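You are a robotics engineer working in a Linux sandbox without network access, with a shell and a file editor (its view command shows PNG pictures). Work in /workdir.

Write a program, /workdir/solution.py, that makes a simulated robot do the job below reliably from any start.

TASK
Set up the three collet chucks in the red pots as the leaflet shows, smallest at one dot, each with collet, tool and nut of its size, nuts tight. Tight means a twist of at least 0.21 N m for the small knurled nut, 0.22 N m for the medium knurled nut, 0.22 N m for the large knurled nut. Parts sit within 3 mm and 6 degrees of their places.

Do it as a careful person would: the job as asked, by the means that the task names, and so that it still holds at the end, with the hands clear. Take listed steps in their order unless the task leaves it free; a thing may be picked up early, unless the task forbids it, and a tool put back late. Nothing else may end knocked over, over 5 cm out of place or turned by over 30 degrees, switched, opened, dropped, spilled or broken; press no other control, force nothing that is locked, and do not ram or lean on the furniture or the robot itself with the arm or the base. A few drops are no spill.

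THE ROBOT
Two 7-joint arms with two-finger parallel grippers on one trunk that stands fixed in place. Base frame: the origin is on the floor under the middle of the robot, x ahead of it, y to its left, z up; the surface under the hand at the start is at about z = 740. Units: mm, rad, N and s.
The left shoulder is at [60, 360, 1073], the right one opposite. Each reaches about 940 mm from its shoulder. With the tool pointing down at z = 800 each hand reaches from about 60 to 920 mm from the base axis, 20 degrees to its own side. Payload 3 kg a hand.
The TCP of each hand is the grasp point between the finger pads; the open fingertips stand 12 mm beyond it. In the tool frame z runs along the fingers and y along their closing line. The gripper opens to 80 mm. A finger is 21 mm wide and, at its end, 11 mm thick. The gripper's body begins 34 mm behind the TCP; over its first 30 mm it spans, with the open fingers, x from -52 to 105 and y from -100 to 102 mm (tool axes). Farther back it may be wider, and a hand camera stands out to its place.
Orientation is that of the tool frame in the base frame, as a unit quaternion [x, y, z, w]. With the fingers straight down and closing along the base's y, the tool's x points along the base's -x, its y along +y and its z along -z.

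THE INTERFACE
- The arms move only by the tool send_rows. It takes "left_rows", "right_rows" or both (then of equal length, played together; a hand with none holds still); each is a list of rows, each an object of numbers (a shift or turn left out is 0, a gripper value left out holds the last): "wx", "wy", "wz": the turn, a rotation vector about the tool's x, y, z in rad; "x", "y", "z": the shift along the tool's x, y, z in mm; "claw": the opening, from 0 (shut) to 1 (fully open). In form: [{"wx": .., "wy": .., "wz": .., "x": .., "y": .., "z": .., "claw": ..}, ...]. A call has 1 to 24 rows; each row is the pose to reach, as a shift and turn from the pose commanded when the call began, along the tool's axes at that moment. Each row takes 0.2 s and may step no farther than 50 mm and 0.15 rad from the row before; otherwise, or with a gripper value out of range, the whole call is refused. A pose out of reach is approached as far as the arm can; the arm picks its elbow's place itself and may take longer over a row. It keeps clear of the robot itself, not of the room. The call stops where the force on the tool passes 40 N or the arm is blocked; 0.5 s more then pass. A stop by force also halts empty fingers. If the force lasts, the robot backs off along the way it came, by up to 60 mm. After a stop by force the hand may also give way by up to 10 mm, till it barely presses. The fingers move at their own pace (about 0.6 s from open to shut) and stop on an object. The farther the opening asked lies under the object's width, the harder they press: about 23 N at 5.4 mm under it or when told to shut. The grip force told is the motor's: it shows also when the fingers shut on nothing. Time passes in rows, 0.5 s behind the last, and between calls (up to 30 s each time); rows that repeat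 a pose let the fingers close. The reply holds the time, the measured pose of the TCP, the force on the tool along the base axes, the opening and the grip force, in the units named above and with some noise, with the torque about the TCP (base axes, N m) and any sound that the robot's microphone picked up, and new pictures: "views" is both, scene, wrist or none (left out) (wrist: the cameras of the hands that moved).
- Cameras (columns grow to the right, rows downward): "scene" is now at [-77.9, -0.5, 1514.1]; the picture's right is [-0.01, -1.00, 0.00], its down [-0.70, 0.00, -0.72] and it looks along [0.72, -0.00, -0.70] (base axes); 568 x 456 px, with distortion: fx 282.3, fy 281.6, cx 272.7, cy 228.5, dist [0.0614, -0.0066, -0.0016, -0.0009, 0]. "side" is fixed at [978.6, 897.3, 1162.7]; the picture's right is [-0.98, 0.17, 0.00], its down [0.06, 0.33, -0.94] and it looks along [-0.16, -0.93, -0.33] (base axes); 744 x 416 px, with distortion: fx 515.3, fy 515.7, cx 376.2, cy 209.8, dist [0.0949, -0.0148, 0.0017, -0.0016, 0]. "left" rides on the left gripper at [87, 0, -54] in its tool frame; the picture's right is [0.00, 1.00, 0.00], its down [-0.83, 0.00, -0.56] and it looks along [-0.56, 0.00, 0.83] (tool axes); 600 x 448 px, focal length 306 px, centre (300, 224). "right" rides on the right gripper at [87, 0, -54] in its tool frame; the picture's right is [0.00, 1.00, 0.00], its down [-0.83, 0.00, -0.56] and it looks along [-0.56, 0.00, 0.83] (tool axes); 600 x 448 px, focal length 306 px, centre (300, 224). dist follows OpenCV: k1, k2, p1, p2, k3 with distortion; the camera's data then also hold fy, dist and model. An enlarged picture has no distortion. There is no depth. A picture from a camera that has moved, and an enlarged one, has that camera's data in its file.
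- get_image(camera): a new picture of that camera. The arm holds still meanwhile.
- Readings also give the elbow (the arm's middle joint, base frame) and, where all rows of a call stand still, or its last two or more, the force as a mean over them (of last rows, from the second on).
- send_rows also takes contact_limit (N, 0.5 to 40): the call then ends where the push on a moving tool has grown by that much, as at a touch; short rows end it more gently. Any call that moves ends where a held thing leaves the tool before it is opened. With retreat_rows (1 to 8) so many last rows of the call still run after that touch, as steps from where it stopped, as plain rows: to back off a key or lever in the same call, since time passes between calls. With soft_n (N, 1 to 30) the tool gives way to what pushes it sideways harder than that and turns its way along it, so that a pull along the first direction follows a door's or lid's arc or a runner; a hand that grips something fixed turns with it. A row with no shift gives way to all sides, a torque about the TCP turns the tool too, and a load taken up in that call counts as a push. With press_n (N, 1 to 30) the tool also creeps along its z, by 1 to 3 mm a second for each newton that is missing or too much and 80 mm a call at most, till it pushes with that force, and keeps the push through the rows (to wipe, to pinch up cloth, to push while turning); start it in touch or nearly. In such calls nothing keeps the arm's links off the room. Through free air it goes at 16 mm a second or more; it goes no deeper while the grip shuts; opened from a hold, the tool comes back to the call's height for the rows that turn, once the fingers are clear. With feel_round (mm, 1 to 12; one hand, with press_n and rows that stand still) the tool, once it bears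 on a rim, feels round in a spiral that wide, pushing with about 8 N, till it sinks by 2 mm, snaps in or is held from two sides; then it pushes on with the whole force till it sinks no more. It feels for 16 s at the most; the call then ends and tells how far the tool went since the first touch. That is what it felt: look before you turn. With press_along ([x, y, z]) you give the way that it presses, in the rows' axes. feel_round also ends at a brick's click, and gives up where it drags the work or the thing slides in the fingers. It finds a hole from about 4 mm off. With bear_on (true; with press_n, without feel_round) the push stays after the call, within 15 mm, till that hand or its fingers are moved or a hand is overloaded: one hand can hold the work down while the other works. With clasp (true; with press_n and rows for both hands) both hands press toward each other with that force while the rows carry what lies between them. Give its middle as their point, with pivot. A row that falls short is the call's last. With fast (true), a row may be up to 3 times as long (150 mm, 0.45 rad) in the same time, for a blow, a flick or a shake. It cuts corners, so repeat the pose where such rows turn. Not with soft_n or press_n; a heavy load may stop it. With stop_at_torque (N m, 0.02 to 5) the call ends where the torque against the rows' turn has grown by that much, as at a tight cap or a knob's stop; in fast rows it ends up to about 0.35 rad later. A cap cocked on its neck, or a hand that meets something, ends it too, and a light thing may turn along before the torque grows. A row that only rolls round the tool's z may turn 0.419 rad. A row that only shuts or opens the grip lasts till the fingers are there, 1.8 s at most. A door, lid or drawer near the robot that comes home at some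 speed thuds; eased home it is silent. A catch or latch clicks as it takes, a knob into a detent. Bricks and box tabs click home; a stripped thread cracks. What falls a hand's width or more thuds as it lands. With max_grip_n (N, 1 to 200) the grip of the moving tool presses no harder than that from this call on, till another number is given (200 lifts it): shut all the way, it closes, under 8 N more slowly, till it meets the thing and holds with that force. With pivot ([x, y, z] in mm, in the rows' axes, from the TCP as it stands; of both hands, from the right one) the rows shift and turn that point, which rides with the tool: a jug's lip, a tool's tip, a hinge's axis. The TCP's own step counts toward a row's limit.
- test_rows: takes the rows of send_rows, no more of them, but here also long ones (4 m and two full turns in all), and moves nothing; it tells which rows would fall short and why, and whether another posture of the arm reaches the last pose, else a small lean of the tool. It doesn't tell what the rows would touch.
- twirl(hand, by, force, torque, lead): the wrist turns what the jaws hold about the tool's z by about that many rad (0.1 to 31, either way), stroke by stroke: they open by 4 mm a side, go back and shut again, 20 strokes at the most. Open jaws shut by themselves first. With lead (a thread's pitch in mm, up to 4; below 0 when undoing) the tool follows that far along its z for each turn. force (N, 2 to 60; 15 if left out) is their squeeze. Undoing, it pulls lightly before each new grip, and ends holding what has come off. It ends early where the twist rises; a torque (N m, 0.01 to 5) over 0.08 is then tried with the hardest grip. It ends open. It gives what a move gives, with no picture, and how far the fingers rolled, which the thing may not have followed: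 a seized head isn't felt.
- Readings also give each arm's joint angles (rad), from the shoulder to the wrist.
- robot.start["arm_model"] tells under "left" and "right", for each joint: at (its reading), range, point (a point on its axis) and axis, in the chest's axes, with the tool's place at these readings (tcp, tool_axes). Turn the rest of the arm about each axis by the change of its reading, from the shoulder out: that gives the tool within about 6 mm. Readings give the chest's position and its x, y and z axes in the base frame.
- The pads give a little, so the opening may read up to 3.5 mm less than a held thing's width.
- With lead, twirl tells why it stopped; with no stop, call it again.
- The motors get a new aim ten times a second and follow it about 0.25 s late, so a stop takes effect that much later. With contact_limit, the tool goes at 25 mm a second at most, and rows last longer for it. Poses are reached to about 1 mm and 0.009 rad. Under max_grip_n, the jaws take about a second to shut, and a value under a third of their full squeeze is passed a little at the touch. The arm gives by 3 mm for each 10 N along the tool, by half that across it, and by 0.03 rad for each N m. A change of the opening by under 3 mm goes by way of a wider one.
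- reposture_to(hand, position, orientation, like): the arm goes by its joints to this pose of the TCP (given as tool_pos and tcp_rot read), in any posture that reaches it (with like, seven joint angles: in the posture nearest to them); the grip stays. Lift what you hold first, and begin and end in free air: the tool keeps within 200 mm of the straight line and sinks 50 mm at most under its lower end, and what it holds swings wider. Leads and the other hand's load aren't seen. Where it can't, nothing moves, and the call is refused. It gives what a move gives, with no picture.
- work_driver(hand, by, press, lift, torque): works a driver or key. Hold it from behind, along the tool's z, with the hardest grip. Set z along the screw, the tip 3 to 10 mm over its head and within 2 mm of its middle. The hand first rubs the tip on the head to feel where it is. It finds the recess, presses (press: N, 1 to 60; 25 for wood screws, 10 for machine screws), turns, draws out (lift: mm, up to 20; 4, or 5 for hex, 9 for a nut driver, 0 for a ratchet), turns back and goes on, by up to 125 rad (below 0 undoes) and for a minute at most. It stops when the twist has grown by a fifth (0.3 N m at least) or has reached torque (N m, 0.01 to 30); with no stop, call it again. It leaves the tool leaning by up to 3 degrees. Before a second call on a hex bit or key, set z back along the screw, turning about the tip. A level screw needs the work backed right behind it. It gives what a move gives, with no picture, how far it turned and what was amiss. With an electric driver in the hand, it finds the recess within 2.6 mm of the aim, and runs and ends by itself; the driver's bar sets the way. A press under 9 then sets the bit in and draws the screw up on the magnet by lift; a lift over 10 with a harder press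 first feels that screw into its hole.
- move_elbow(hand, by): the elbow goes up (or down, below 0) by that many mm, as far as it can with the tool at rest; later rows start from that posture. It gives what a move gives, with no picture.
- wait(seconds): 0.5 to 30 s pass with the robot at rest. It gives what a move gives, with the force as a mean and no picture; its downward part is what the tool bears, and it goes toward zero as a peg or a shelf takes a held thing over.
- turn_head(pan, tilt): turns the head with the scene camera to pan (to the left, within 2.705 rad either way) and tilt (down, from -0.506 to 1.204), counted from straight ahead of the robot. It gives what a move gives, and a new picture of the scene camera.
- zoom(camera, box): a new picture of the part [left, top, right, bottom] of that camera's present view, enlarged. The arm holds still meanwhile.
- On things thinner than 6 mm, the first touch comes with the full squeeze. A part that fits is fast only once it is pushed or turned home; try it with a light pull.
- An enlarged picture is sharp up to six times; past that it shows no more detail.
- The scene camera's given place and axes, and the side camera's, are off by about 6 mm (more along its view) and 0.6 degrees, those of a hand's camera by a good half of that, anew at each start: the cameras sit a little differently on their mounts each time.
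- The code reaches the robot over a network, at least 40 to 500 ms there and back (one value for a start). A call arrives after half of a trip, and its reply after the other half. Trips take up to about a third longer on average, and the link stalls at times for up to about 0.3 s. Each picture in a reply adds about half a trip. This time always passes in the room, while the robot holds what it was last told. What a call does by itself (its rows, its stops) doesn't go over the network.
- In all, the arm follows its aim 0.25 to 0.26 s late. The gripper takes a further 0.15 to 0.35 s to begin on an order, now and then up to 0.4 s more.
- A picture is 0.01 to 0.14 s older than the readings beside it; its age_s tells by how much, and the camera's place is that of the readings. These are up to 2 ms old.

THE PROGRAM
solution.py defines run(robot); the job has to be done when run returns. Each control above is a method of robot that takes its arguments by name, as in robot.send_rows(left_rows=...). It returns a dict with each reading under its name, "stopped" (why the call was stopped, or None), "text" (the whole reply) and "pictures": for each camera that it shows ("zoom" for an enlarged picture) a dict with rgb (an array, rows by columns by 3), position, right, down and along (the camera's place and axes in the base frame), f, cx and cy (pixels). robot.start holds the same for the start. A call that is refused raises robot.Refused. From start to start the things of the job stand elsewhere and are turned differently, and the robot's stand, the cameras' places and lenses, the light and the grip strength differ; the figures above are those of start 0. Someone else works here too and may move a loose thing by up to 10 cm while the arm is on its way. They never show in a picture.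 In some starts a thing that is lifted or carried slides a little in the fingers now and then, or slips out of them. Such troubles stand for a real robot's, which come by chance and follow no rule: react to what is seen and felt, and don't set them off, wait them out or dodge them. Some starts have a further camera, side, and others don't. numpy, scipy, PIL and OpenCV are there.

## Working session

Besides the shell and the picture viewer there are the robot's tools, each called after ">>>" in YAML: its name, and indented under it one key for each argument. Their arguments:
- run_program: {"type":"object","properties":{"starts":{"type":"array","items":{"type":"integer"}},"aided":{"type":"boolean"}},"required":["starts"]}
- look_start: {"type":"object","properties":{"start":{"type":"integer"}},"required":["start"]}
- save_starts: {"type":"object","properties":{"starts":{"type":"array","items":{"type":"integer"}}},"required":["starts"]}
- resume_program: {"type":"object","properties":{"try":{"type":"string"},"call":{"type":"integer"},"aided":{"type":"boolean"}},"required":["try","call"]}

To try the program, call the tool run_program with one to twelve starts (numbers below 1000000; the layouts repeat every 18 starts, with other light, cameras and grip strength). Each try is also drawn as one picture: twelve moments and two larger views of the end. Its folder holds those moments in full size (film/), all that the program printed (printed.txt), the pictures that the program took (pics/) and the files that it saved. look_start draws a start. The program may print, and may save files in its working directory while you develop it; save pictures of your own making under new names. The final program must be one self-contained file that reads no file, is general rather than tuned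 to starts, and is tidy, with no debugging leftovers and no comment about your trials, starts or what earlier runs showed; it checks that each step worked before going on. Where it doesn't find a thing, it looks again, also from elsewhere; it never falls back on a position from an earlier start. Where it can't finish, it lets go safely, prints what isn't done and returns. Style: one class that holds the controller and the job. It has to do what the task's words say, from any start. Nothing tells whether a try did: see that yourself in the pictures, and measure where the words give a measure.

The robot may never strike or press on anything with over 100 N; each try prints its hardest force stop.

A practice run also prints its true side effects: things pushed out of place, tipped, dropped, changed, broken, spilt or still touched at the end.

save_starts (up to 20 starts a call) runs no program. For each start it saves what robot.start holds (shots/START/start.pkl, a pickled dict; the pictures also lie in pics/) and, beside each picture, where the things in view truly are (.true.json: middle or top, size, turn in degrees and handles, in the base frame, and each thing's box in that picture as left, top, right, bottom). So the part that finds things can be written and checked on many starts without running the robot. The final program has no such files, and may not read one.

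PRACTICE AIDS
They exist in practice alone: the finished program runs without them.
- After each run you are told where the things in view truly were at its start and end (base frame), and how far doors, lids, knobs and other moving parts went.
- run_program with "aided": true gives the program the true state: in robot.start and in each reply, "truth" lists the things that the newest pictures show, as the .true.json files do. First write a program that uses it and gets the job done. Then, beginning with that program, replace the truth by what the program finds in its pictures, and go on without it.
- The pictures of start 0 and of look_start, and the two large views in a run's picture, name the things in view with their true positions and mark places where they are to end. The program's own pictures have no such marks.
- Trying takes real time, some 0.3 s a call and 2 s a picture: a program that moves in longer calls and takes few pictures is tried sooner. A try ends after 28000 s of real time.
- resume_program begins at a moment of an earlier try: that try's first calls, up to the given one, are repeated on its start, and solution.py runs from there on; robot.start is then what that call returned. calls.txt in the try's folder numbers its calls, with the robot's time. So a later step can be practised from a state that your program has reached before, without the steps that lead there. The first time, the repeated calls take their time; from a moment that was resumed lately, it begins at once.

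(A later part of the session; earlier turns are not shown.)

>>> run_program:
  starts: [1,3,6,9,11,14]
  aided: true

```text
start 1: the program ran to its end; ended at 3171 s after 2317 calls; force stops 2, the hardest at 51 N; side effects: none; picture: runs/027_start1/film.png
truly, at the start (base frame, mm): small collet chuck middle [598.0, 212.0, 791.0], turned -50.0 degrees; small gold collet middle [591.0, -215.0, 754.0], turned -178.0 degrees; black twist drill middle [760.0, -286.0, 778.0], turned -90.0 degrees; medium collet chuck middle [790.0, 105.0, 791.0], turned -112.0 degrees; medium gold collet middle [790.0, -407.0, 756.0], turned -130.0 degrees; silver edge finder middle [760.0, -174.0, 780.0], turned -50.0 degrees; large collet chuck middle [518.0, 15.0, 791.0], turned 88.0 degrees; large gold collet middle [511.0, -97.0, 757.0], turned 169.0 degrees; grey spot drill middle [760.0, -230.0, 781.0], turned -10.0 degrees; small knurled nut middle [540.0, -313.0, 751.0], turned 72.0 degrees; medium knurled nut middle [505.0, -152.0, 751.0], turned -60.0 degrees; large knurled nut middle [530.0, -231.0, 751.0], turned -63.0 degrees
truly, at the end (base frame, mm): small collet chuck middle [670.0, 140.0, 805.0], turned -89.0 degrees; small gold collet middle [670.0, 140.0, 852.0], turned -98.0 degrees; black twist drill middle [687.0, -157.0, 744.0], turned 32.0 degrees; medium collet chuck middle [670.0, 50.0, 805.0], turned -90.0 degrees; medium gold collet middle [846.0, -108.0, 750.0], turned 166.0 degrees; silver edge finder middle [760.0, -174.0, 780.0], turned -57.0 degrees; large collet chuck middle [670.0, -40.0, 805.0], turned 90.0 degrees; large gold collet middle [670.0, -41.0, 849.0], turned 138.0 degrees; grey spot drill middle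 [670.0, -41.0, 868.0], turned -5.0 degrees; small knurled nut middle [540.0, -313.0, 751.0], turned 72.0 degrees; medium knurled nut middle [505.0, -152.0, 751.0], turned -60.0 degrees; large knurled nut middle [526.0, -56.0, 751.0], turned -7.0 degrees
ok 41.4 30.0 N
[2298 3144s]  hold [538. -64. 802.] t115 m0.00 E[0.6 0.7 0.3] tt115 | seen [537. -64. 802.] t115 m0.39 E[-0.4  0.7 -0. ] tt115
[2300 3148s]  let go [540.2  -64.7  767.5    2.62  -0.34   0.  ]
[2313 3162s]  = large nut [526. -57. 751.] t180 m0.38 E[ 0.2 -0.6  0.2] tt180
[2313 3162s] FAILED large nut [526.0, -56.0, 751.0] 180
All three chucks are set up.
                                                                                                                                                                                                                                                                                                                                                                                                                                                                                                                                                                                                                                                                                                                                                                                                                                                                                                                                                                                                                                                                                                                                                                                                                                                                                                                                                                                                                                                                                                                                                                                                                                                                                                                                                                                                                                               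                                                                                                                                                                                                                                                                                                                                     
END 2317 3170.8 ++++++++++++

start 3: the program ran to its end; ended at 2586 s after 1687 calls; force stops 1, the hardest at 43 N; side effects: none; picture: runs/027_start3/film.png
truly, at the start (base frame, mm): small collet chuck middle [749.0, 29.0, 791.0], turned -92.0 degrees; small gold collet middle [632.0, -239.0, 754.0], turned -29.0 degrees; black twist drill middle [710.0, -336.0, 778.0], turned -90.0 degrees; medium collet chuck middle [801.0, 163.0, 791.0], turned 19.0 degrees; medium gold collet middle [658.0, -335.0, 756.0], turned -157.0 degrees; silver edge finder middle [710.0, -224.0, 780.0], turned -50.0 degrees; large collet chuck middle [576.0, 151.0, 791.0], turned 87.0 degrees; large gold collet middle [719.0, -142.0, 757.0], turned 166.0 degrees; grey spot drill middle [710.0, -280.0, 781.0], turned -10.0 degrees; small knurled nut middle [518.0, -388.0, 751.0], turned -79.0 degrees; medium knurled nut middle [485.0, -61.0, 751.0], turned 178.0 degrees; large knurled nut middle [532.0, -313.0, 751.0], turned -70.0 degrees; leaflet middle [984.0, 31.0, 873.0], turned -94.0 degrees
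truly, at the end (base frame, mm): small collet chuck middle [620.0, 90.0, 805.0], turned 90.0 degrees; small gold collet middle [619.0, 90.0, 852.0], turned -28.0 degrees; black twist drill middle [619.0, 90.0, 871.0], turned -90.0 degrees; medium collet chuck middle [620.0, 0.0, 805.0], turned 90.0 degrees; medium gold collet middle [620.0, 0.0, 850.0], turned -157.0 degrees; silver edge finder middle [620.0, 1.0, 869.0], turned -48.0 degrees; large collet chuck middle [619.0, -90.0, 805.0], turned 90.0 degrees; large gold collet middle [620.0, -90.0, 849.0], turned 130.0 degrees; grey spot drill middle [619.0, -90.0, 868.0], turned -26.0 degrees; small knurled nut middle [604.0, -52.0, 761.0], turned -102.0 degrees; medium knurled nut middle [620.0, 0.0, 865.0], turned -82.0 degrees; large knurled nut middle [619.0, -90.0, 865.0], turned -70.0 degrees
605. -52. 763.] t0 m0.33 E[ 0.8 -0.1  1.6] tt0
[1672 2549s] NOPLAN small nut
no way was found to grip the small nut; trying again
[1683 2568s]  = small nut [604. -52. 761.] t1 m0.43 E[-0.   0.3  0.1] tt0
[1683 2568s] NOPLAN small nut
no way was found to grip the small nut; trying again
[1684 2577s] FAILED small nut [604.0, -52.0, 761.0] 0
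All three chucks are set up.
                                                                                                                                                                                                                                                                                                                                                                                                                                                                                                                                                                                                                                                                                                                                                                                                                                                                                                                                                                                                                                                                                                                                                                                                                                                                                                                                                                                                                                                                                                                                                                                                                                                                                                                                                                                                                                                                                                                                                                                                                                                                                                                                                                                    
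END 1687 2585.4 ++++++++++++

start 6: the program ran to its end; ended at 2874 s after 1862 calls; force stops 1, the hardest at 43 N; side effects: none; picture: runs/027_start6/film.png
truly, at the start (base frame, mm): small collet chuck middle [418.0, 124.0, 791.0], turned -47.0 degrees; small gold collet middle [513.0, -270.0, 754.0], turned -56.0 degrees; black twist drill middle [660.0, -336.0, 778.0], turned -90.0 degrees; medium collet chuck middle [633.0, 150.0, 761.0], turned -94.0 degrees; medium gold collet middle [607.0, -314.0, 756.0], turned 162.0 degrees; silver edge finder middle [660.0, -224.0, 780.0], turned -50.0 degrees; large collet chuck middle [459.0, 51.0, 791.0], turned -168.0 degrees; large gold collet middle [460.0, -252.0, 757.0], turned 174.0 degrees; grey spot drill middle [660.0, -280.0, 781.0], turned -10.0 degrees; small knurled nut middle [601.0, -487.0, 751.0], turned 151.0 degrees; medium knurled nut middle [465.0, -116.0, 751.0], turned 36.0 degrees; large knurled nut middle [467.0, -328.0, 751.0], turned -173.0 degrees; leaflet middle [842.0, 44.0, 873.0], turned -101.0 degrees
truly, at the end (base frame, mm): small collet chuck middle [570.0, 90.0, 805.0], turned -90.0 degrees; small gold collet middle [570.0, 90.0, 852.0], turned -51.0 degrees; black twist drill middle [675.0, -120.0, 744.0], turned 1.0 degrees; medium collet chuck middle [570.0, 0.0, 805.0], turned -91.0 degrees; medium gold collet middle [570.0, 0.0, 850.0], turned -157.0 degrees; silver edge finder middle [709.0, -83.0, 745.0], turned 169.0 degrees; large collet chuck middle [570.0, -90.0, 805.0], turned -90.0 degrees; large gold collet middle [570.0, -91.0, 849.0], turned -53.0 degrees; grey spot drill middle [569.0, -91.0, 868.0], turned -3.0 degrees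; small knurled nut middle [601.0, -487.0, 751.0], turned 151.0 degrees; medium knurled nut middle [466.0, -115.0, 751.0], turned 40.0 degrees; large knurled nut middle [570.0, -90.0, 865.0], turned -128.0 degrees
878.4    0.26  -0.17   0.  ] 58 58 cost 1.9 cpu 0.8
[1834 2829s]  took 41.5 21.5 N
[1839 2836s]  hold [570. -90. 935.] t0 m0.00 E[0.3 0.5 0.1] tt0 | seen [571. -90. 935.] t0 m0.33 E[ 1.1  0.6 -0.1] tt0
[1845 2844s]  let go [568.2  -90.8  878.     0.26  -0.17   0.  ]
[1859 2864s]  = large nut [570. -90. 866.] t1 m0.38 E[-0.4 -0.5  0.5] tt0
All three chucks are set up.
                                                                                                                                                                                                                                                                                                                                                                                                                                                                                                                                                                                                                                                                                                                                                                                                                                                                                                                                                                                                                                                                                                                                                                                                                                                                                                                                                                                                                                                                                                                                                                                                                                                                                                                                                                                                                                                                                        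                                                                                                                                                                                                                                                                                            
END 1862 2873.5 ++++++++++++

start 9: the program ran to its end; ended at 2595 s after 1870 calls; force stops 0; side effects: none; picture: runs/027_start9/film.png
truly, at the start (base frame, mm): small collet chuck middle [580.0, 476.0, 791.0], turned 127.0 degrees; small gold collet middle [514.0, -182.0, 754.0], turned -147.0 degrees; black twist drill middle [660.0, -236.0, 778.0], turned -90.0 degrees; medium collet chuck middle [706.0, 444.0, 791.0], turned 26.0 degrees; medium gold collet middle [601.0, -265.0, 756.0], turned -164.0 degrees; silver edge finder middle [660.0, -124.0, 780.0], turned -50.0 degrees; large collet chuck middle [469.0, 449.0, 791.0], turned -92.0 degrees; large gold collet middle [495.0, -114.0, 757.0], turned 148.0 degrees; grey spot drill middle [660.0, -180.0, 781.0], turned -10.0 degrees; small knurled nut middle [404.0, -310.0, 751.0], turned -168.0 degrees; medium knurled nut middle [393.0, 58.0, 751.0], turned 92.0 degrees; large knurled nut middle [408.0, -207.0, 751.0], turned 34.0 degrees; leaflet middle [911.0, 46.0, 873.0], turned -79.0 degrees
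truly, at the end (base frame, mm): small collet chuck middle [570.0, 190.0, 805.0], turned 90.0 degrees; small gold collet middle [570.0, 191.0, 852.0], turned 3.0 degrees; black twist drill middle [570.0, 191.0, 871.0], turned -25.0 degrees; medium collet chuck middle [570.0, 100.0, 805.0], turned 90.0 degrees; medium gold collet middle [570.0, 100.0, 850.0], turned -165.0 degrees; silver edge finder middle [570.0, 100.0, 869.0], turned -14.0 degrees; large collet chuck middle [570.0, 10.0, 805.0], turned 90.0 degrees; large gold collet middle [570.0, 10.0, 849.0], turned 118.0 degrees; grey spot drill middle [571.0, 10.0, 868.0], turned -10.0 degrees; small knurled nut middle [570.0, 190.0, 865.0], turned -178.0 degrees; medium knurled nut middle [570.0, 100.0, 865.0], turned 94.0 degrees; large knurled nut middle [570.0, 10.0, 865.0], turned 33.0 degrees
.45  -3.14  -0.     0.  ] 58 58 cost 1.0 cpu 1.0
[1847 2564s]  took 41.1 21.1 N
[1852 2569s]  hold [570.  10. 936.] t0 m0.00 E[ 0.4 -0.1  0.6] tt0 | seen [570.  10. 935.] t0 m0.38 E[-0.2 -0.3 -0. ] tt0
[1855 2575s]  let go [570.2    9.6  878.9   -3.14   0.01  -0.  ]
[1868 2589s]  = large nut [571.   9. 865.] t1 m0.46 E[ 0.5 -0.5  0.3] tt0
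All three chucks are set up.
                                                                                                                                                                                                                                                                                                                                                                                                                                                                                                                                                                                                                                                                                                                                                                                                                                                                                                                                                                                                                                                                                                                                                                                                                                                                                                                                                                                                                                                                                                                                                                                                                                                                                                                                                                                                                                                                                                                                                                                                                                                                                                                                                                                    
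END 1870 2594.5 ++++++++++++

start 11: the program ran to its end; ended at 3207 s after 2134 calls; force stops 3, the hardest at 54 N; side effects: none; picture: runs/027_start11/film.png
truly, at the start (base frame, mm): small collet chuck middle [562.0, 227.0, 780.0], turned -177.0 degrees; small gold collet middle [578.0, -230.0, 754.0], turned -142.0 degrees; black twist drill middle [610.0, -286.0, 778.0], turned -90.0 degrees; medium collet chuck middle [598.0, 81.0, 791.0], turned 147.0 degrees; medium gold collet middle [551.0, -354.0, 756.0], turned 129.0 degrees; silver edge finder middle [610.0, -174.0, 780.0], turned -50.0 degrees; large collet chuck middle [455.0, 65.0, 791.0], turned 45.0 degrees; large gold collet middle [500.0, -174.0, 762.0], turned -90.0 degrees; grey spot drill middle [610.0, -230.0, 781.0], turned -10.0 degrees; small knurled nut middle [420.0, -256.0, 751.0], turned 17.0 degrees; medium knurled nut middle [387.0, -95.0, 751.0], turned 111.0 degrees; large knurled nut middle [396.0, -158.0, 751.0], turned -12.0 degrees; leaflet middle [795.0, -12.0, 873.0], turned -84.0 degrees
truly, at the end (base frame, mm): small collet chuck middle [520.0, 140.0, 805.0], turned 90.0 degrees; small gold collet middle [545.0, 109.0, 796.0], turned 108.0 degrees; black twist drill middle [616.0, 121.0, 744.0], turned 149.0 degrees; medium collet chuck middle [557.0, 92.0, 771.0], turned 150.0 degrees; medium gold collet middle [551.0, -353.0, 756.0], turned 129.0 degrees; silver edge finder middle [610.0, -174.0, 780.0], turned -51.0 degrees; large collet chuck middle [520.0, -40.0, 805.0], turned 90.0 degrees; large gold collet middle [520.0, -40.0, 849.0], turned -48.0 degrees; grey spot drill middle [520.0, -41.0, 868.0], turned 7.0 degrees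; small knurled nut middle [420.0, -256.0, 751.0], turned 17.0 degrees; medium knurled nut middle [387.0, -95.0, 751.0], turned 111.0 degrees; large knurled nut middle [520.0, -40.0, 865.0], turned -125.0 degrees
00 E[-0.2  0.1 -0.3] tt0 | seen [521. -40. 934.] t3 m0.50 E[ 0.7  0.3 -1.3] tt0
[2115 3176s]  hold [519. -40. 936.] t0 m0.00 E[ 0.1 -0.  -1. ] tt3 | seen [519. -40. 936.] t0 m0.50 E[ 0.3  0.2 -1.1] tt3
[2118 3182s]  let go [521.6  -39.1  878.3   -2.62  -0.85  -0.  ]
[2131 3199s]  = large nut [520. -40. 865.] t0 m0.42 E[-0.5 -0.4  0.2] tt0
All three chucks are set up.
                                                                                                                                                                                                                                                                                                                                                                                                                                                                                                                                                                                                                                                                                                                                                                                                                                                                                                                                                                                                                                                                                                                                                                                                                                                                                                                                                                                                                                                                                                                                                                                                                                                                                                                                                                                                                                                                                         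                                                                                                                                                                                                                                                                                           
END 2134 3206.8 ++++++++++++

start 14: the program ran to its end; ended at 2578 s after 1664 calls; force stops 0; side effects: none; picture: runs/027_start14/film.png
truly, at the start (base frame, mm): small collet chuck middle [627.0, 83.0, 791.0], turned -65.0 degrees; small gold collet middle [581.0, -311.0, 754.0], turned 78.0 degrees; black twist drill middle [660.0, -386.0, 778.0], turned -90.0 degrees; medium collet chuck middle [691.0, 9.0, 791.0], turned 16.0 degrees; medium gold collet middle [484.0, -373.0, 756.0], turned -67.0 degrees; silver edge finder middle [660.0, -274.0, 780.0], turned -50.0 degrees; large collet chuck middle [450.0, 20.0, 791.0], turned -91.0 degrees; large gold collet middle [678.0, -175.0, 757.0], turned 91.0 degrees; grey spot drill middle [660.0, -330.0, 781.0], turned -10.0 degrees; small knurled nut middle [395.0, -473.0, 751.0], turned -17.0 degrees; medium knurled nut middle [391.0, -104.0, 751.0], turned -153.0 degrees; large knurled nut middle [391.0, -317.0, 751.0], turned 49.0 degrees; leaflet middle [883.0, 37.0, 873.0], turned -94.0 degrees
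truly, at the end (base frame, mm): small collet chuck middle [570.0, 40.0, 805.0], turned -90.0 degrees; small gold collet middle [570.0, 40.0, 852.0], turned 79.0 degrees; black twist drill middle [570.0, 40.0, 871.0], turned -118.0 degrees; medium collet chuck middle [570.0, -50.0, 805.0], turned 90.0 degrees; medium gold collet middle [569.0, -50.0, 850.0], turned 97.0 degrees; silver edge finder middle [769.0, -143.0, 745.0], turned 177.0 degrees; large collet chuck middle [570.0, -140.0, 805.0], turned -90.0 degrees; large gold collet middle [569.0, -140.0, 849.0], turned -140.0 degrees; grey spot drill middle [569.0, -140.0, 868.0], turned -11.0 degrees; small knurled nut middle [570.0, 40.0, 865.0], turned -16.0 degrees; medium knurled nut middle [391.0, -104.0, 751.0], turned -153.0 degrees; large knurled nut middle [570.0, -140.0, 865.0], turned 50.0 degrees
2538s]  took 26.8 41.2 N
[1642 2545s]  hold [570.  40. 936.] t0 m0.00 E[ 0.1  0.3 -0.5] tt0 | seen [570.  40. 937.] t0 m0.35 E[-0.1  0.3  0.6] tt0
[1648 2554s]  let go [570.1   40.   877.5   -3.14  -0.    -0.  ]
[1661 2570s]  = small nut [570.  40. 865.] t0 m0.44 E[-0.3 -0.1  0.2] tt0
[1661 2570s] FAILED large nut [570.0, -140.0, 865.0] 0
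All three chucks are set up.
                                                                                                                                                                                                                                                                                                                                                                                                                                                                                                                                                                                                                                                                                                                                                                                                                                                                                                                                                                                                                                                                                                                                                                                                                                                                                                                                                                                                                                                                                                                                                                                                                                                                                                                                                                                                                                                                                                                                                                                                                                                                                                                                                                                    
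END 1664 2577.5 ++++++++++++
```

```bash
cd /workdir; for s in 1; do echo == $s; grep -v "^ *$" runs/027_start$s/printed.txt | grep -v " hold \| let go\| took " | cut -c1-210; done
```

```text
== 1
[104 141s] dots [670.09 139.66 670.12  49.68 670.12 -40.22]
[104 141s] spots chuck (518,14)1154 (518,14)1154 (598,210)1075 (788,106)998 (602,214)977 (806,96)-578 (660,298)-331 (576,298)-318 (744,298)-295 | true [[598.0, 212.0, 791.0], [790.0, 105.0, 791.0], [518.0, 15.0
[115 155s] insp chuck [518.  14. 798.] 2:0.50/203 cpu 0.7
[126 168s] insp chuck [598. 210. 798.] 0:0.44/142 cpu 0.7
[137 182s] insp chuck [788. 106. 798.] 0:0.30/63 1:0.45/162 cpu 0.6
[137 182s]  = large chuck [518.  15. 791.] t0 m0.50 E[-0.4  0.1  0.2] tt0 sl 177/178
[137 182s]  = small chuck [598. 212. 791.] t0 m0.44 E[-0.1 -0.2  0.2] tt0 sl 40/40
[137 182s]  = medium chuck [789. 105. 791.] t0 m0.45 E[-0.6  0.3  0.2] tt0 sl 158/158
[138 182s] PLAN small chuck left (0, 0, 11) [597.86 211.84 828.25  -2.7   -0.    -0.  ] [670.09 139.66 842.25  -3.4   -0.     0.  ] 38 38 cost 0.7 cpu 0.8
[154 202s] DROP at [671.1  139.7  900.    -3.41   0.    -0.  ]
dropped for practice; trying again
[167 217s] insp chuck [598. 212. 798.]  cpu 1.9
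[167 217s] spots chuck  | true [[670.0, 140.0, 805.0], [790.0, 105.0, 791.0], [518.0, 15.0, 791.0]]
[201 264s] SHORT right [ 427.25  -87.75 1064.04   -0.1     0.16    0.  ] [ 4.35  1.95 -1.14  0.   -0.   -0.01] [0.108, -0.195, 0.471, 2.264, 0.192, 1.19, 0.583]
[221 287s] spots chuck (598,256)0 (660,298)-338 (744,298)-304 (576,298)-333 (670,140)0 (670,50)0 (670,-40)0 | true [[670.0, 140.0, 805.0], [790.0, 105.0, 791.0], [518.0, 15.0, 791.0]]
[234 309s] insp chuck [598. 256. 803.]  cpu 4.0
[245 325s] insp chuck [660. 298. 807.]  cpu 4.4
[256 341s] insp chuck [744. 298. 807.]  cpu 4.3
[267 357s] insp chuck [576. 298. 807.]  cpu 4.3
[278 373s] insp chuck [670. 140. 812.] 0:0.45/140 cpu 0.7
[278 373s]  = small chuck [670. 140. 805.] t0 m0.45 E[-0.3 -0.2  0.1] tt0 sl 1/1
[279 373s] PLAN medium chuck left (0, 10, 2) [788.87 105.23 828.2   -3.01   0.17   0.  ] [669.64  49.4  842.2   -2.62   0.17  -0.  ] 41 41 cost 1.2 cpu 0.6
[291 390s] DROP at [668.5   49.2  946.    -2.62   0.17   0.  ]
dropped for practice; trying again
[303 406s] insp chuck [789. 105. 798.]  cpu 1.8
[303 406s] spots chuck  | true [[670.0, 140.0, 805.0], [670.0, 50.0, 805.0], [518.0, 15.0, 791.0]]
[361 484s] spots chuck (595,263)0 (660,298)-338 (576,298)-321 (744,298)-311 (670,50)0 (670,140)0 (670,-40)0 | true [[670.0, 140.0, 805.0], [670.0, 50.0, 805.0], [518.0, 15.0, 791.0]]
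[374 506s] insp chuck [595. 263. 803.]  cpu 4.4
[386 523s] insp chuck [660. 298. 807.]  cpu 4.3
[397 539s] insp chuck [576. 298. 807.]  cpu 4.3
[408 556s] insp chuck [744. 298. 807.]  cpu 4.5
[419 572s] insp chuck [670.  50. 812.] 0:0.28/46 1:0.41/126 cpu 0.6
[419 572s]  = medium chuck [670.  50. 805.] t0 m0.41 E[ 0.  -0.3 -0.1] tt0 sl 0/0
[420 572s] PLAN large chuck left (0, 0, 0) [517.56  15.12 828.25  -3.19  -0.     0.  ] [670.12 -40.22 842.25  -3.14  -0.     0.  ] 48 48 cost 0.5 cpu 0.9
[432 589s] DROP at [586.2   -8.9  945.2   -3.17   0.     0.  ]
dropped for practice; trying again
[444 603s] insp chuck [518.  15. 798.]  cpu 1.9
[444 603s] spots chuck  | true [[670.0, 140.0, 805.0], [670.0, 50.0, 805.0], [469.0, 71.0, 761.0]]
[501 680s] spots chuck (473,71)0 (595,260)0 (476,80)-693 (744,298)-299 (660,298)-324 (576,298)-317 (670,-40)0 (670,140)0 (670,50)0 | true [[670.0, 140.0, 805.0], [670.0, 50.0, 805.0], [469.0, 71.0, 761.0]]
[512 696s] insp chuck [473.  71. 798.] 0:0.30/51 1:0.29/49 2:0.32/69 cpu 2.7
[512 696s]  = large chuck [469.  71. 762.] t74 m0.32 E[ 0.3 -0.4  1.2] tt76
[513 696s] PLAN large chuck right (0, -20, None) [450.44 100.3  773.14   2.14   0.95  -0.  ] [670.67 -41.18 849.05   2.09  -0.35   0.  ] 48 48 cost 5.8 cpu 1.3
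[525 715s] REPLAN large chuck right (0, -15, None) [449.4  100.6  862.3    2.14   0.95   0.  ] [670.54 -40.95 849.14   2.09  -0.26   0.  ] 48 48 cost 3.5 cpu 0.4
[548 743s]  = large chuck [670. -41. 813.] t0 m0.46 E[-0.1 -0.4 -0.2] tt0 sl 120/120
[549 743s] PLAN large chuck right (0, 0, 2) [669.83 -41.45 849.85  -0.52  -0.    -0.  ] [670.12 -40.22 842.25   0.52  -0.    -0.  ] 48 48 cost 0.1 cpu 0.6
[574 774s]  = large chuck [670. -41. 805.] t0 m0.43 E[-0.4 -0.6  0. ] tt0 sl 3/0
[574 774s] spots collet (512,-98)592 (592,-216)287 (792,-410)276 | true [[591.0, -215.0, 754.0], [790.0, -407.0, 756.0], [511.0, -97.0, 757.0]]
[585 787s] insp collet [512. -98. 754.] 1:0.29/13 2:0.58/85 cpu 0.4
[596 799s] insp collet [ 592. -216.  754.] 0:0.57/56 cpu 0.4
[608 816s] insp collet [ 792. -410.  754.] 1:0.61/75 cpu 0.4
[608 816s]  = large collet [511. -97. 757.] t0 m0.58 E[-0.  -0.5  0. ] tt0
[608 816s]  = small collet [ 591. -215.  754.] t0 m0.57 E[-0.2  0.1 -0.2] tt0
[608 816s]  = medium collet [ 790. -408.  756.] t0 m0.61 E[-0.1 -0.5 -0.2] tt0
[609 816s] PLAN small collet right (0, -15, None) [ 591.54 -215.32  769.14    2.62   -0.26   -0.  ] [669.34 139.04 870.36   1.05  -0.26  -0.  ] 33 33 cost 2.4 cpu 0.6
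[621 838s] DROP at [655.    72.5  898.4    1.33  -0.26  -0.  ]
dropped for practice; trying again
[633 853s] insp collet [ 591. -215.  754.]  cpu 0.6
[633 853s] spots collet  | true [[570.0, 76.0, 748.0], [790.0, -407.0, 756.0], [511.0, -97.0, 757.0]]
[689 928s] spots collet (571,76)0 (595,262)0 (574,76)-80 (670,140)0 (670,50)0 (670,-40)0 | true [[570.0, 76.0, 748.0], [790.0, -407.0, 756.0], [511.0, -97.0, 757.0]]
[701 945s] insp collet [571.  76. 754.] 0:0.34/17 cpu 1.1
[701 945s]  = small collet [570.  76. 748.] t83 m0.34 E[ 0.2  0.4 -0.3] tt82
[702 945s] PLAN medium collet right (0, 0, None) [ 789.91 -407.52  773.25    0.26   -0.      0.  ] [669.95  49.6  868.9    0.26  -0.     0.  ] 37 37 cost 0.5 cpu 0.5
[712 963s] DROP at [704.7  -78.6  904.9    0.26   0.    -0.  ]
dropped for practice; trying again
[725 979s] insp collet [ 790. -408.  756.]  cpu 0.7
[725 979s] spots collet  | true [[570.0, 76.0, 748.0], [846.0, -108.0, 750.0], [511.0, -97.0, 757.0]]
[784 1058s] spots collet (843,-107)0 (595,262)0 (844,-104)-46 (670,50)0 (670,140)0 (670,-40)0 | true [[570.0, 76.0, 748.0], [846.0, -108.0, 750.0], [511.0, -97.0, 757.0]]
[791 1068s] TEST right hand would fall short: row 3, 4 (row 3: the arm is stretched; short by 4.0 mm and 0.209 rad; a
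[792 1068s] TEST right hand would fall short: row 3, 4 (row 3: the arm is stretched; short by 4.0 mm and 0.175 rad; a
[798 1078s] insp collet [ 843. -107.  754.] 1:0.48/37 2:0.28/12 cpu 2.0
[798 1078s]  = medium collet [ 846. -108.  750.] t82 m0.48 E[ 0.4 -0.2 -0.3] tt82
[801 1088s] PLAN large collet left (0, 0, None) [510.96 -97.47 775.75  -0.52  -0.     0.  ] [669.52 -40.31 869.07  -0.52  -0.     0.  ] 42 42 cost 1.1 cpu 0.7
[812 1106s] DROP at [669.3  -40.   911.5   -0.53   0.    -0.  ]
dropped for practice; trying again
[826 1124s] insp collet [511. -97. 757.]  cpu 0.8
[826 1124s] spots collet  | true [[570.0, 76.0, 748.0], [846.0, -108.0, 750.0], [547.0, -196.0, 752.0]]
[883 1204s] spots collet (547,-196)0 (595,263)0 (548,-192)-4 (670,-40)0 (670,140)0 (670,50)0 | true [[570.0, 76.0, 748.0], [846.0, -108.0, 750.0], [547.0, -196.0, 752.0]]
[894 1218s] insp collet [ 547. -196.  754.] 1:0.31/15 2:0.59/59 cpu 1.4
[894 1218s]  = large collet [ 547. -196.  752.] t82 m0.59 E[ 0.2 -0.4  0.2] tt82
[895 1218s] PLAN small collet right (0, -85, None) [581.86  79.46 753.14   0.26  -0.04   0.  ] [527.72  52.06 753.4    3.67  -0.07   0.  ] 33 33 cost 9.2 cpu 6.4
[925 1267s]  = small collet [538.  59. 748.] t81 m0.56 E[ 0.3 -0.3 -0. ] tt82
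[925 1267s] NOPLAN medium collet
[926 1267s] ESCAPE medium collet right [ 839.77 -106.83  760.04   -0.2    -0.4     0.  ] [531.55 155.86 760.04   0.32  -0.4    0.  ] 39 cpu 0.1
[933 1283s] SHORT right [ 839.41 -107.01  763.04   -0.2    -0.4     0.  ] [ 2.19  0.71  5.36  0.   -0.    0.  ] [0.482, 1.194, -0.229, 1.098, -0.037, 0.529, 0.665]
[934 1284s]    send_rows stopped in row 1 (right hand): the arm was blocked (forearm on something outside); the commanded pos [844.0, -104.7, 770.9] [0.1, 0.0, 0.5] 39.7 
the hand did not get down to the medium collet; trying again
[941 1290s] TEST right hand would fall short: row 3, 4 (row 3: the arm is stretched; short by 4.0 mm and 0.314 rad; a
[942 1290s] TEST right hand would fall short: row 3, 4 (row 3: the arm is stretched; short by 3.0 mm and 0.279 rad; a
[943 1290s] TEST right hand would fall short: row 3, 4 (row 3: the arm is stretched; short by 9.0 mm and 0.593 rad; a
[944 1290s] TEST right hand would fall short: row 3, 4 (row 3: the arm is stretched; short by 5.0 mm and 0.262 rad; a
[945 1290s] TEST right hand would fall short: row 3, 4 (row 3: the arm is stretched; short by 7.0 mm and 0.611 rad; a
no place to look from; trying again
[952 1296s] TEST right hand would fall short: row 3, 4 (row 3: the arm is stretched; short by 4.0 mm and 0.332 rad; a
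[953 1296s] TEST right hand would fall short: row 3, 4 (row 3: the arm is stretched; short by 4.0 mm and 0.279 rad; a
[954 1296s] TEST right hand would fall short: row 3, 4 (row 3: the arm is stretched; short by 9.0 mm and 0.593 rad; a
[955 1296s] TEST right hand would fall short: row 3, 4 (row 3: the arm is stretched; short by 5.0 mm and 0.262 rad; a
[956 1296s] TEST right hand would fall short: row 3, 4 (row 3: the arm is stretched; short by 8.0 mm and 0.611 rad; a
no place to look from; trying again
[963 1301s] TEST right hand would fall short: row 3, 4 (row 3: the arm is stretched; short by 4.0 mm and 0.332 rad; a
[964 1301s] TEST right hand would fall short: row 3, 4 (row 3: the arm is stretched; short by 4.0 mm and 0.244 rad; a
[965 1301s] TEST right hand would fall short: row 3, 4 (row 3: the arm is stretched; short by 7.0 mm and 0.611 rad; a
[966 1301s] TEST right hand would fall short: row 3, 4 (row 3: the arm is stretched; short by 5.0 mm and 0.262 rad; a
[967 1301s] TEST right hand would fall short: row 3, 4 (row 3: the arm is stretched; short by 7.0 mm and 0.611 rad; a
no place to look from; trying again
[974 1306s] TEST right hand would fall short: row 3, 4 (row 3: the arm is stretched; short by 4.0 mm and 0.332 rad; a
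[975 1306s] TEST right hand would fall short: row 3, 4 (row 3: the arm is stretched; short by 4.0 mm and 0.279 rad; a
[976 1306s] TEST right hand would fall short: row 3, 4 (row 3: the arm is stretched; short by 9.0 mm and 0.593 rad; a
[977 1306s] TEST right hand would fall short: row 3, 4 (row 3: the arm is stretched; short by 5.0 mm and 0.262 rad; a
[978 1306s] TEST right hand would fall short: row 3, 4 (row 3: the arm is stretched; short by 8.0 mm and 0.611 rad; a
no place to look from; trying again
[985 1312s] TEST right hand would fall short: row 3, 4 (row 3: the arm is stretched; short by 4.0 mm and 0.314 rad; a
[986 1312s] TEST right hand would fall short: row 3, 4 (row 3: the arm is stretched; short by 4.0 mm and 0.279 rad; a
[987 1312s] TEST right hand would fall short: row 3, 4 (row 3: the arm is stretched; short by 9.0 mm and 0.593 rad; a
[988 1312s] TEST right hand would fall short: row 3, 4 (row 3: the arm is stretched; short by 6.0 mm and 0.262 rad; a
[989 1312s] TEST right hand would fall short: row 3, 4 (row 3: the arm is stretched; short by 8.0 mm and 0.611 rad; a
no place to look from; trying again
[996 1317s] TEST right hand would fall short: row 3, 4 (row 3: the arm is stretched; short by 5.0 mm and 0.262 rad; a
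[997 1317s] TEST right hand would fall short: row 3, 4 (row 3: the arm is stretched; short by 4.0 mm and 0.279 rad; a
[998 1317s] TEST right hand would fall short: row 3, 4 (row 3: the arm is stretched; short by 7.0 mm and 0.611 rad; a
[999 1317s] TEST right hand would fall short: row 3, 4 (row 3: the arm is stretched; short by 5.0 mm and 0.262 rad; a
[1000 1317s] TEST right hand would fall short: row 3, 4 (row 3: the arm is stretched; short by 7.0 mm and 0.611 rad; a
no place to look from; trying again
[1007 1322s] TEST right hand would fall short: row 3, 4 (row 3: the arm is stretched; short by 5.0 mm and 0.262 rad; a
[1008 1322s] TEST right hand would fall short: row 3, 4 (row 3: the arm is stretched; short by 4.0 mm and 0.279 rad; a
[1009 1322s] TEST right hand would fall short: row 3, 4 (row 3: the arm is stretched; short by 8.0 mm and 0.611 rad; a
[1010 1322s] TEST right hand would fall short: row 3, 4 (row 3: the arm is stretched; short by 4.0 mm and 0.279 rad; a
[1011 1322s] TEST right hand would fall short: row 3, 4 (row 3: the arm is stretched; short by 7.0 mm and 0.611 rad; a
no place to look from; trying again
[1015 1331s] PLAN large collet left (0, 70, None) [ 553.89 -181.89  757.59   -2.     -0.21    0.  ] [666.87 -41.84 869.64  -2.62   1.22   0.  ] 34 42 cost 6.2 cpu 1.1
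[1048 1373s]  = large collet [670. -40. 849.] t1 m0.51 E[ 0.4 -0.3  0.5] tt0
[1049 1373s] PLAN small collet left (0, -35, None) [525.61  51.79 755.61  -2.64   0.8    0.  ] [671.08 141.09 871.43  -2.36  -0.61  -0.  ] 33 33 cost 4.5 cpu 1.1
[1080 1412s]  = small collet [670. 140. 852.] t0 m0.45 E[-0.1 -0.3  0.2] tt0
[1080 1412s] FAILED medium collet [846.0, -108.0, 750.0] 82
[1080 1412s] spots tool (760,-231)195 (760,-287)132 (760,-175)92 | true [[760.0, -286.0, 778.0], [760.0, -174.0, 780.0], [760.0, -230.0, 781.0]]
[1093 1433s] insp tool [ 760. -231.  778.] 2:0.46/14 cpu 0.4
[1104 1444s] insp tool [ 760. -287.  778.] 0:0.53/15 cpu 0.4
[1104 1444s]  = large tool [ 760. -230.  781.] t0 m0.46 E[-0.1 -0.1  0. ] tt0
[1104 1444s]  = small tool [ 760. -286.  778.] t0 m0.53 E[ 0.  -0.1  0. ] tt0
[1160 1520s] spots tool (596,262)0 (760,-175)70 (670,50)0 (670,140)0 (670,-40)0 | true [[760.0, -286.0, 778.0], [760.0, -174.0, 780.0], [760.0, -230.0, 781.0]]
[1161 1520s] PLAN small tool right (0, -15, None) [ 760.03 -286.98  796.14    1.57   -0.26    0.  ] [669.32 139.12 889.14   0.79  -0.26  -0.  ] 24 24 cost 1.5 cpu 0.3
[1172 1538s] DROP at [ 728.2  -138.3   883.      1.29   -0.26    0.  ]
dropped for practice; trying again
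[1185 1552s] insp tool [ 760. -286.  778.]  cpu 0.4
[1185 1552s] spots tool  | true [[687.0, -157.0, 744.0], [760.0, -174.0, 780.0], [760.0, -230.0, 781.0]]
[1243 1630s] spots tool (685,-158)0 (595,262)0 (760,-175)74 (760,-287)-67 (670,140)0 (670,50)0 (670,-40)0 | true [[687.0, -157.0, 744.0], [760.0, -174.0, 780.0], [760.0, -230.0, 781.0]]
[1254 1644s] insp tool [ 685. -158.  773.] 0:0.61/58 2:0.30/15 cpu 1.0
[1254 1644s]  = small tool [ 686. -157.  744.] t90 m0.61 E[-0.6  0.1 -0.1] tt90
[1255 1644s] PLAN large tool right (0, 0, None) [ 759.93 -230.09  802.25    0.26   -0.      0.  ] [670.37 -40.1  889.25   0.26  -0.     0.  ] 28 28 cost 0.0 cpu 0.4
[1266 1660s] DROP at [671.1  -40.6  943.4    0.26  -0.01  -0.  ]
dropped for practice; trying again
[1269 1664s]    send_rows stopped in row 6 (right hand): the force on the tool passed its limit at 44 N (the readings are from [682.6, -77.3, 894.9] [-0.2, 4.7, 0.2] 80.0 
the right hand did not get through: stopped in row 6 (right hand): the force on the tool passed its limit at 44 N (the readings are from after the stop); the commanded pose is now the measured one; trying again
[1281 1677s] insp tool [ 760. -230.  781.]  cpu 0.4
[1281 1677s] spots tool  | true [[687.0, -157.0, 744.0], [760.0, -174.0, 780.0], [670.0, -41.0, 868.0]]
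[1340 1755s] spots tool (596,263)0 (760,-175)67 (760,-287)-76 (760,-231)-77 (670,50)0 (670,-40)0 (670,140)0 | true [[687.0, -157.0, 744.0], [760.0, -174.0, 780.0], [670.0, -41.0, 868.0]]
[1354 1778s] insp tool [596. 263. 778.]  cpu 1.6
[1369 1803s] insp tool [ 760. -175.  778.]  cpu 0.4
[1379 1816s] insp tool [ 760. -287.  778.]  cpu 0.4
[1389 1826s] insp tool [ 760. -231.  778.]  cpu 0.4
[1400 1841s] insp tool [670.  50. 867.]  cpu 0.4
[1411 1854s] insp tool [670. -40. 865.] 0:0.29/4 2:0.47/13 cpu 0.4
[1411 1854s]  = large tool [671. -41. 868.] t0 m0.47 E[0.7 0.2 0. ] tt0
[1411 1854s] NOPLAN small tool
[1412 1854s] ESCAPE small tool right [ 696.76 -173.71  752.8     2.12    0.      0.  ] [542.38 151.14 752.8    2.12   0.     0.  ] 14 cpu 0.3
the hand met something beside the small tool; trying again
[1431 1883s]  = small tool [ 687. -157.  744.] t90 m0.58 E[-0.4 -0.3 -0.1] tt90
[1431 1883s] NOPLAN small tool
[1432 1883s] ESCAPE small tool right [ 696.97 -174.13  752.8    -1.02    0.      0.  ] [515.15 157.6  752.8    3.69   0.     0.  ] 14 cpu 0.3
the hand met something beside the small tool; trying again
[1450 1911s]  = small tool [ 686. -157.  744.] t90 m0.62 E[-0.5  0.1 -0.1] tt90
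[1451 1911s] ESCAPE small tool right [ 697.52 -174.81  755.36   -1.02    0.4     0.  ] [526.95  75.94 755.36   2.12   0.4    0.  ] 14 cpu 0.3
the hand met something beside the small tool; trying again
[1471 1944s]  = small tool [ 686. -157.  744.] t90 m0.50 E[-0.7  0.  -0.1] tt90
[1471 1944s] NOPLAN small tool
[1472 1944s] ESCAPE small tool right [ 685.73 -157.29  755.02    0.55   -0.2     0.  ] [532.34 167.45 755.     2.12  -0.2    0.  ] 71 cpu 0.3
the hand met something beside the small tool; trying again
[1491 1975s]  = small tool [ 686. -157.  744.] t90 m0.56 E[-0.7  0.1 -0.1] tt90
[1491 1975s] NOPLAN small tool
[1492 1975s] ESCAPE small tool right [ 685.73 -157.25  755.02    3.69    0.2     0.  ] [531.66 168.55 755.     2.12   0.2    0.  ] 71 cpu 0.3
the hand met something beside the small tool; trying again
[1511 2004s]  = small tool [ 686. -157.  744.] t90 m0.56 E[-0.7  0.2 -0.1] tt90
[1511 2004s] NOPLAN small tool
[1512 2004s] ESCAPE small tool right [ 696.73 -173.68  752.8     2.12    0.      0.  ] [542.39 151.15 752.8    2.12   0.     0.  ] 14 cpu 0.3
[1513 2014s]    send_rows stopped in row 20 (right hand): the force on the tool passed its limit at 51 N (the readings are fro [712.1, -198.8, 798.4] [2.9, -4.0, -0.2] 80.0 
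the right hand did not get through: stopped in row 20 (right hand): the force on the tool passed its limit at 51 N (the readings are from after the stop); the commanded pose is now the measured one; trying agai
[1526 2028s]  = small tool [ 686. -157.  744.] t90 m0.58 E[-0.6  0.4 -0.1] tt90
[1527 2028s] ESCAPE small tool right [ 696.8  -173.48  752.8    -1.02    0.      0.  ] [515.16 157.59 752.8    3.7    0.     0.  ] 14 cpu 0.3
the hand met something beside the small tool; trying again
[1545 2052s]  = small tool [ 686. -157.  744.] t90 m0.48 E[-0.6 -0.  -0.1] tt90
[1545 2052s] NOPLAN small tool
[1546 2052s] ESCAPE small tool right [ 697.39 -174.96  755.36   -1.02    0.4     0.  ] [526.96  75.94 755.36   2.12   0.4    0.  ] 14 cpu 0.3
the hand met something beside the small tool; trying again
[1555 2073s] FAILED small tool [687.0, -157.0, 744.0] 90
[1555 2073s] spots nut (528,-226)1134 (504,-152)1093 (540,-316)654 | true [[540.0, -313.0, 751.0], [505.0, -152.0, 751.0], [529.0, -231.0, 751.0]]
[1566 2086s]  = large nut [ 529. -231.  751.] t0 m0.47 E[ 0.5 -0.4  0.2] tt0
[1623 2160s] spots nut (595,262)0 (504,-154)1123 (540,-314)669 (670,140)0 (670,50)0 (670,-40)0 | true [[540.0, -313.0, 751.0], [505.0, -152.0, 751.0], [529.0, -231.0, 751.0]]
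[1624 2160s] PLAN large nut right (0, -10, None) [ 530.02 -231.4   764.9     3.14   -0.17    0.  ] [670.08 -40.31 878.4    3.14  -0.17   0.  ] 58 58 cost 1.2 cpu 0.8
[1635 2179s] DROP at [659.7  -54.4  952.     3.14  -0.17  -0.  ]
dropped for practice; trying again
[1647 2193s] insp nut [ 529. -231.  751.]  cpu 1.2
[1647 2193s] spots nut  | true [[540.0, -313.0, 751.0], [505.0, -152.0, 751.0], [545.0, -278.0, 751.0]]
[1704 2271s] spots nut (545,-280)0 (595,263)0 (504,-154)1150 (540,-314)496 (544,-268)289 (670,140)0 (670,50)0 (670,-40)0 | true [[540.0, -313.0, 751.0], [505.0, -152.0, 751.0], [545.0, -278.0, 751.0]]
[1715 2286s]  = large nut [ 545. -278.  751.] t180 m0.38 E[-0.1  0.4  0.2] tt180
[1716 2286s] PLAN large nut right (1, -135, None) [ 546.49 -275.95  755.65    0.79    0.79    0.  ] [538.93 -64.53 765.74   2.62  -0.34   0.  ] 58 50 cost 13.4 cpu 6.0
[1745 2330s]  = large nut [530. -58. 751.] t180 m0.44 E[-0.1 -0.5  0.2] tt180
[1746 2330s] PLAN large nut right (1, -135, None) [529.33 -56.25 755.65   1.83   0.79  -0.  ] [538.93 -64.53 765.74   2.62  -0.34   0.  ] 58 50 cost 12.9 cpu 5.4
[1775 2373s]  = large nut [530. -59. 751.] t180 m0.42 E[0.2 0.  0.2] tt180
[1776 2373s] PLAN large nut right (1, -135, None) [529.65 -56.77 755.65   1.83   0.79  -0.  ] [538.93 -64.53 765.74   2.62  -0.34   0.  ] 58 50 cost 12.9 cpu 5.0
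[1805 2416s]  = large nut [530. -59. 751.] t180 m0.39 E[0.5 0.4 0.2] tt180
[1806 2416s] PLAN large nut right (1, -135, None) [528.94 -56.36 755.65   1.83   0.79  -0.  ] [538.93 -64.53 765.74   2.62  -0.34   0.  ] 58 50 cost 12.9 cpu 5.9
[1835 2459s]  = large nut [530. -59. 751.] t180 m0.42 E[0.6 0.  0.2] tt180
[1836 2459s] PLAN large nut right (1, -135, None) [529.04 -56.74 755.65   1.83   0.79  -0.  ] [538.93 -64.53 765.74   2.62  -0.34   0.  ] 58 50 cost 12.9 cpu 5.5
[1864 2502s]  = large nut [520. -53. 751.] t180 m0.42 E[-0.3  0.3  0.2] tt180
[1865 2502s] PLAN large nut right (1, -135, None) [519.69 -50.39 755.65   1.57   0.79   0.  ] [538.93 -64.53 765.74   2.62  -0.34   0.  ] 58 50 cost 12.9 cpu 5.3
[1894 2545s]  = large nut [528. -58. 751.] t180 m0.43 E[0.7 0.3 0.2] tt180
[1895 2545s] PLAN large nut right (1, -135, None) [527.09 -55.48 755.65   1.83   0.79  -0.  ] [538.93 -64.53 765.74   2.62  -0.34   0.  ] 58 50 cost 12.9 cpu 6.2
[1923 2588s]  = large nut [528. -59. 751.] t180 m0.42 E[ 0.5 -0.3  0.2] tt180
[1924 2588s] PLAN large nut right (1, -135, None) [527.87 -57.09 755.65   1.83   0.79  -0.  ] [538.93 -64.53 765.74   2.62  -0.34   0.  ] 58 50 cost 12.9 cpu 9.7
[1953 2636s]  = large nut [529. -58. 751.] t180 m0.43 E[-0.2 -0.2  0.2] tt180
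[1954 2636s] PLAN large nut right (1, -135, None) [528.18 -56.01 755.65   1.83   0.79  -0.  ] [538.93 -64.53 765.74   2.62  -0.34   0.  ] 58 50 cost 12.9 cpu 5.3
[1985 2681s]  = large nut [528. -58. 751.] t180 m0.41 E[0.3 0.1 0.2] tt180
[1986 2681s] PLAN large nut right (1, -135, None) [527.67 -55.69 755.65   1.83   0.79  -0.  ] [538.93 -64.53 765.74   2.62  -0.34   0.  ] 58 50 cost 12.9 cpu 5.9
[2015 2724s]  = large nut [524. -56. 751.] t180 m0.42 E[-0.3  0.   0.2] tt180
[2016 2724s] PLAN large nut right (1, -135, None) [523.73 -53.66 755.65   1.57   0.79   0.  ] [538.93 -64.53 765.74   2.62  -0.34   0.  ] 58 50 cost 12.9 cpu 6.1
[2045 2768s]  = large nut [529. -59. 751.] t180 m0.41 E[-0.5 -0.5  0.2] tt180
[2046 2768s] PLAN large nut right (1, -135, None) [528.89 -57.28 755.65   1.83   0.79  -0.  ] [538.93 -64.53 765.74   2.62  -0.34   0.  ] 58 50 cost 12.9 cpu 5.9
[2075 2811s]  = large nut [529. -58. 751.] t180 m0.42 E[ 0.5 -0.1  0.2] tt180
[2076 2811s] PLAN large nut right (1, -135, None) [527.93 -55.92 755.65   1.83   0.79  -0.  ] [538.93 -64.53 765.74   2.62  -0.34   0.  ] 58 50 cost 12.9 cpu 5.7
[2104 2854s]  = large nut [529. -58. 751.] t180 m0.41 E[-0.1 -0.4  0.2] tt180
[2105 2854s] PLAN large nut right (1, -135, None) [528.29 -56.15 755.65   1.83   0.79  -0.  ] [538.93 -64.53 765.74   2.62  -0.34   0.  ] 58 50 cost 12.9 cpu 6.8
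[2134 2899s]  = large nut [517. -54. 751.] t180 m0.39 E[ 0.4 -0.1  0.2] tt180
[2135 2899s] PLAN large nut right (1, -135, None) [517.98 -51.93 755.65   1.31   0.79   0.  ] [538.93 -64.53 765.74   2.62  -0.34   0.  ] 58 50 cost 12.9 cpu 5.5
[2164 2943s]  = large nut [528. -58. 751.] t180 m0.42 E[-0.1 -0.3  0.2] tt180
[2165 2943s] PLAN large nut right (1, -135, None) [527.32 -56.06 755.65   1.83   0.79  -0.  ] [538.93 -64.53 765.74   2.62  -0.34   0.  ] 58 50 cost 12.9 cpu 5.1
[2193 2984s]  = large nut [526. -57. 751.] t180 m0.38 E[-0.4 -0.5  0.2] tt180
[2194 2984s] PLAN large nut right (1, -135, None) [525.62 -54.24 755.65   1.57   0.79   0.  ] [538.93 -64.53 765.74   2.62  -0.34   0.  ] 58 50 cost 12.9 cpu 5.5
[2223 3029s]  = large nut [529. -58. 751.] t180 m0.40 E[-0.1  0.2  0.2] tt180
[2224 3029s] PLAN large nut right (1, -135, None) [528.35 -55.59 755.65   1.83   0.79  -0.  ] [538.93 -64.53 765.74   2.62  -0.34   0.  ] 58 50 cost 12.9 cpu 5.1
[2253 3075s]  = large nut [523. -57. 751.] t180 m0.43 E[ 0.3 -0.4  0.2] tt180
[2254 3075s] PLAN large nut right (1, -135, None) [523.31 -55.12 755.65   1.57   0.79   0.  ] [538.93 -64.53 765.74   2.62  -0.34   0.  ] 58 50 cost 12.9 cpu 5.4
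[2283 3118s]  = large nut [524. -55. 751.] t180 m0.41 E[ 0.2 -0.1  0.2] tt180
[2284 3118s] PLAN large nut right (1, -135, None) [524.21 -52.81 755.65   1.57   0.79   0.  ] [538.93 -64.53 765.74   2.62  -0.34   0.  ] 58 50 cost 12.9 cpu 6.2
[2313 3162s]  = large nut [526. -57. 751.] t180 m0.38 E[ 0.2 -0.6  0.2] tt180
[2313 3162s] FAILED large nut [526.0, -56.0, 751.0] 180
All three chucks are set up.
END 2317 3170.8 ++++++++++++
```

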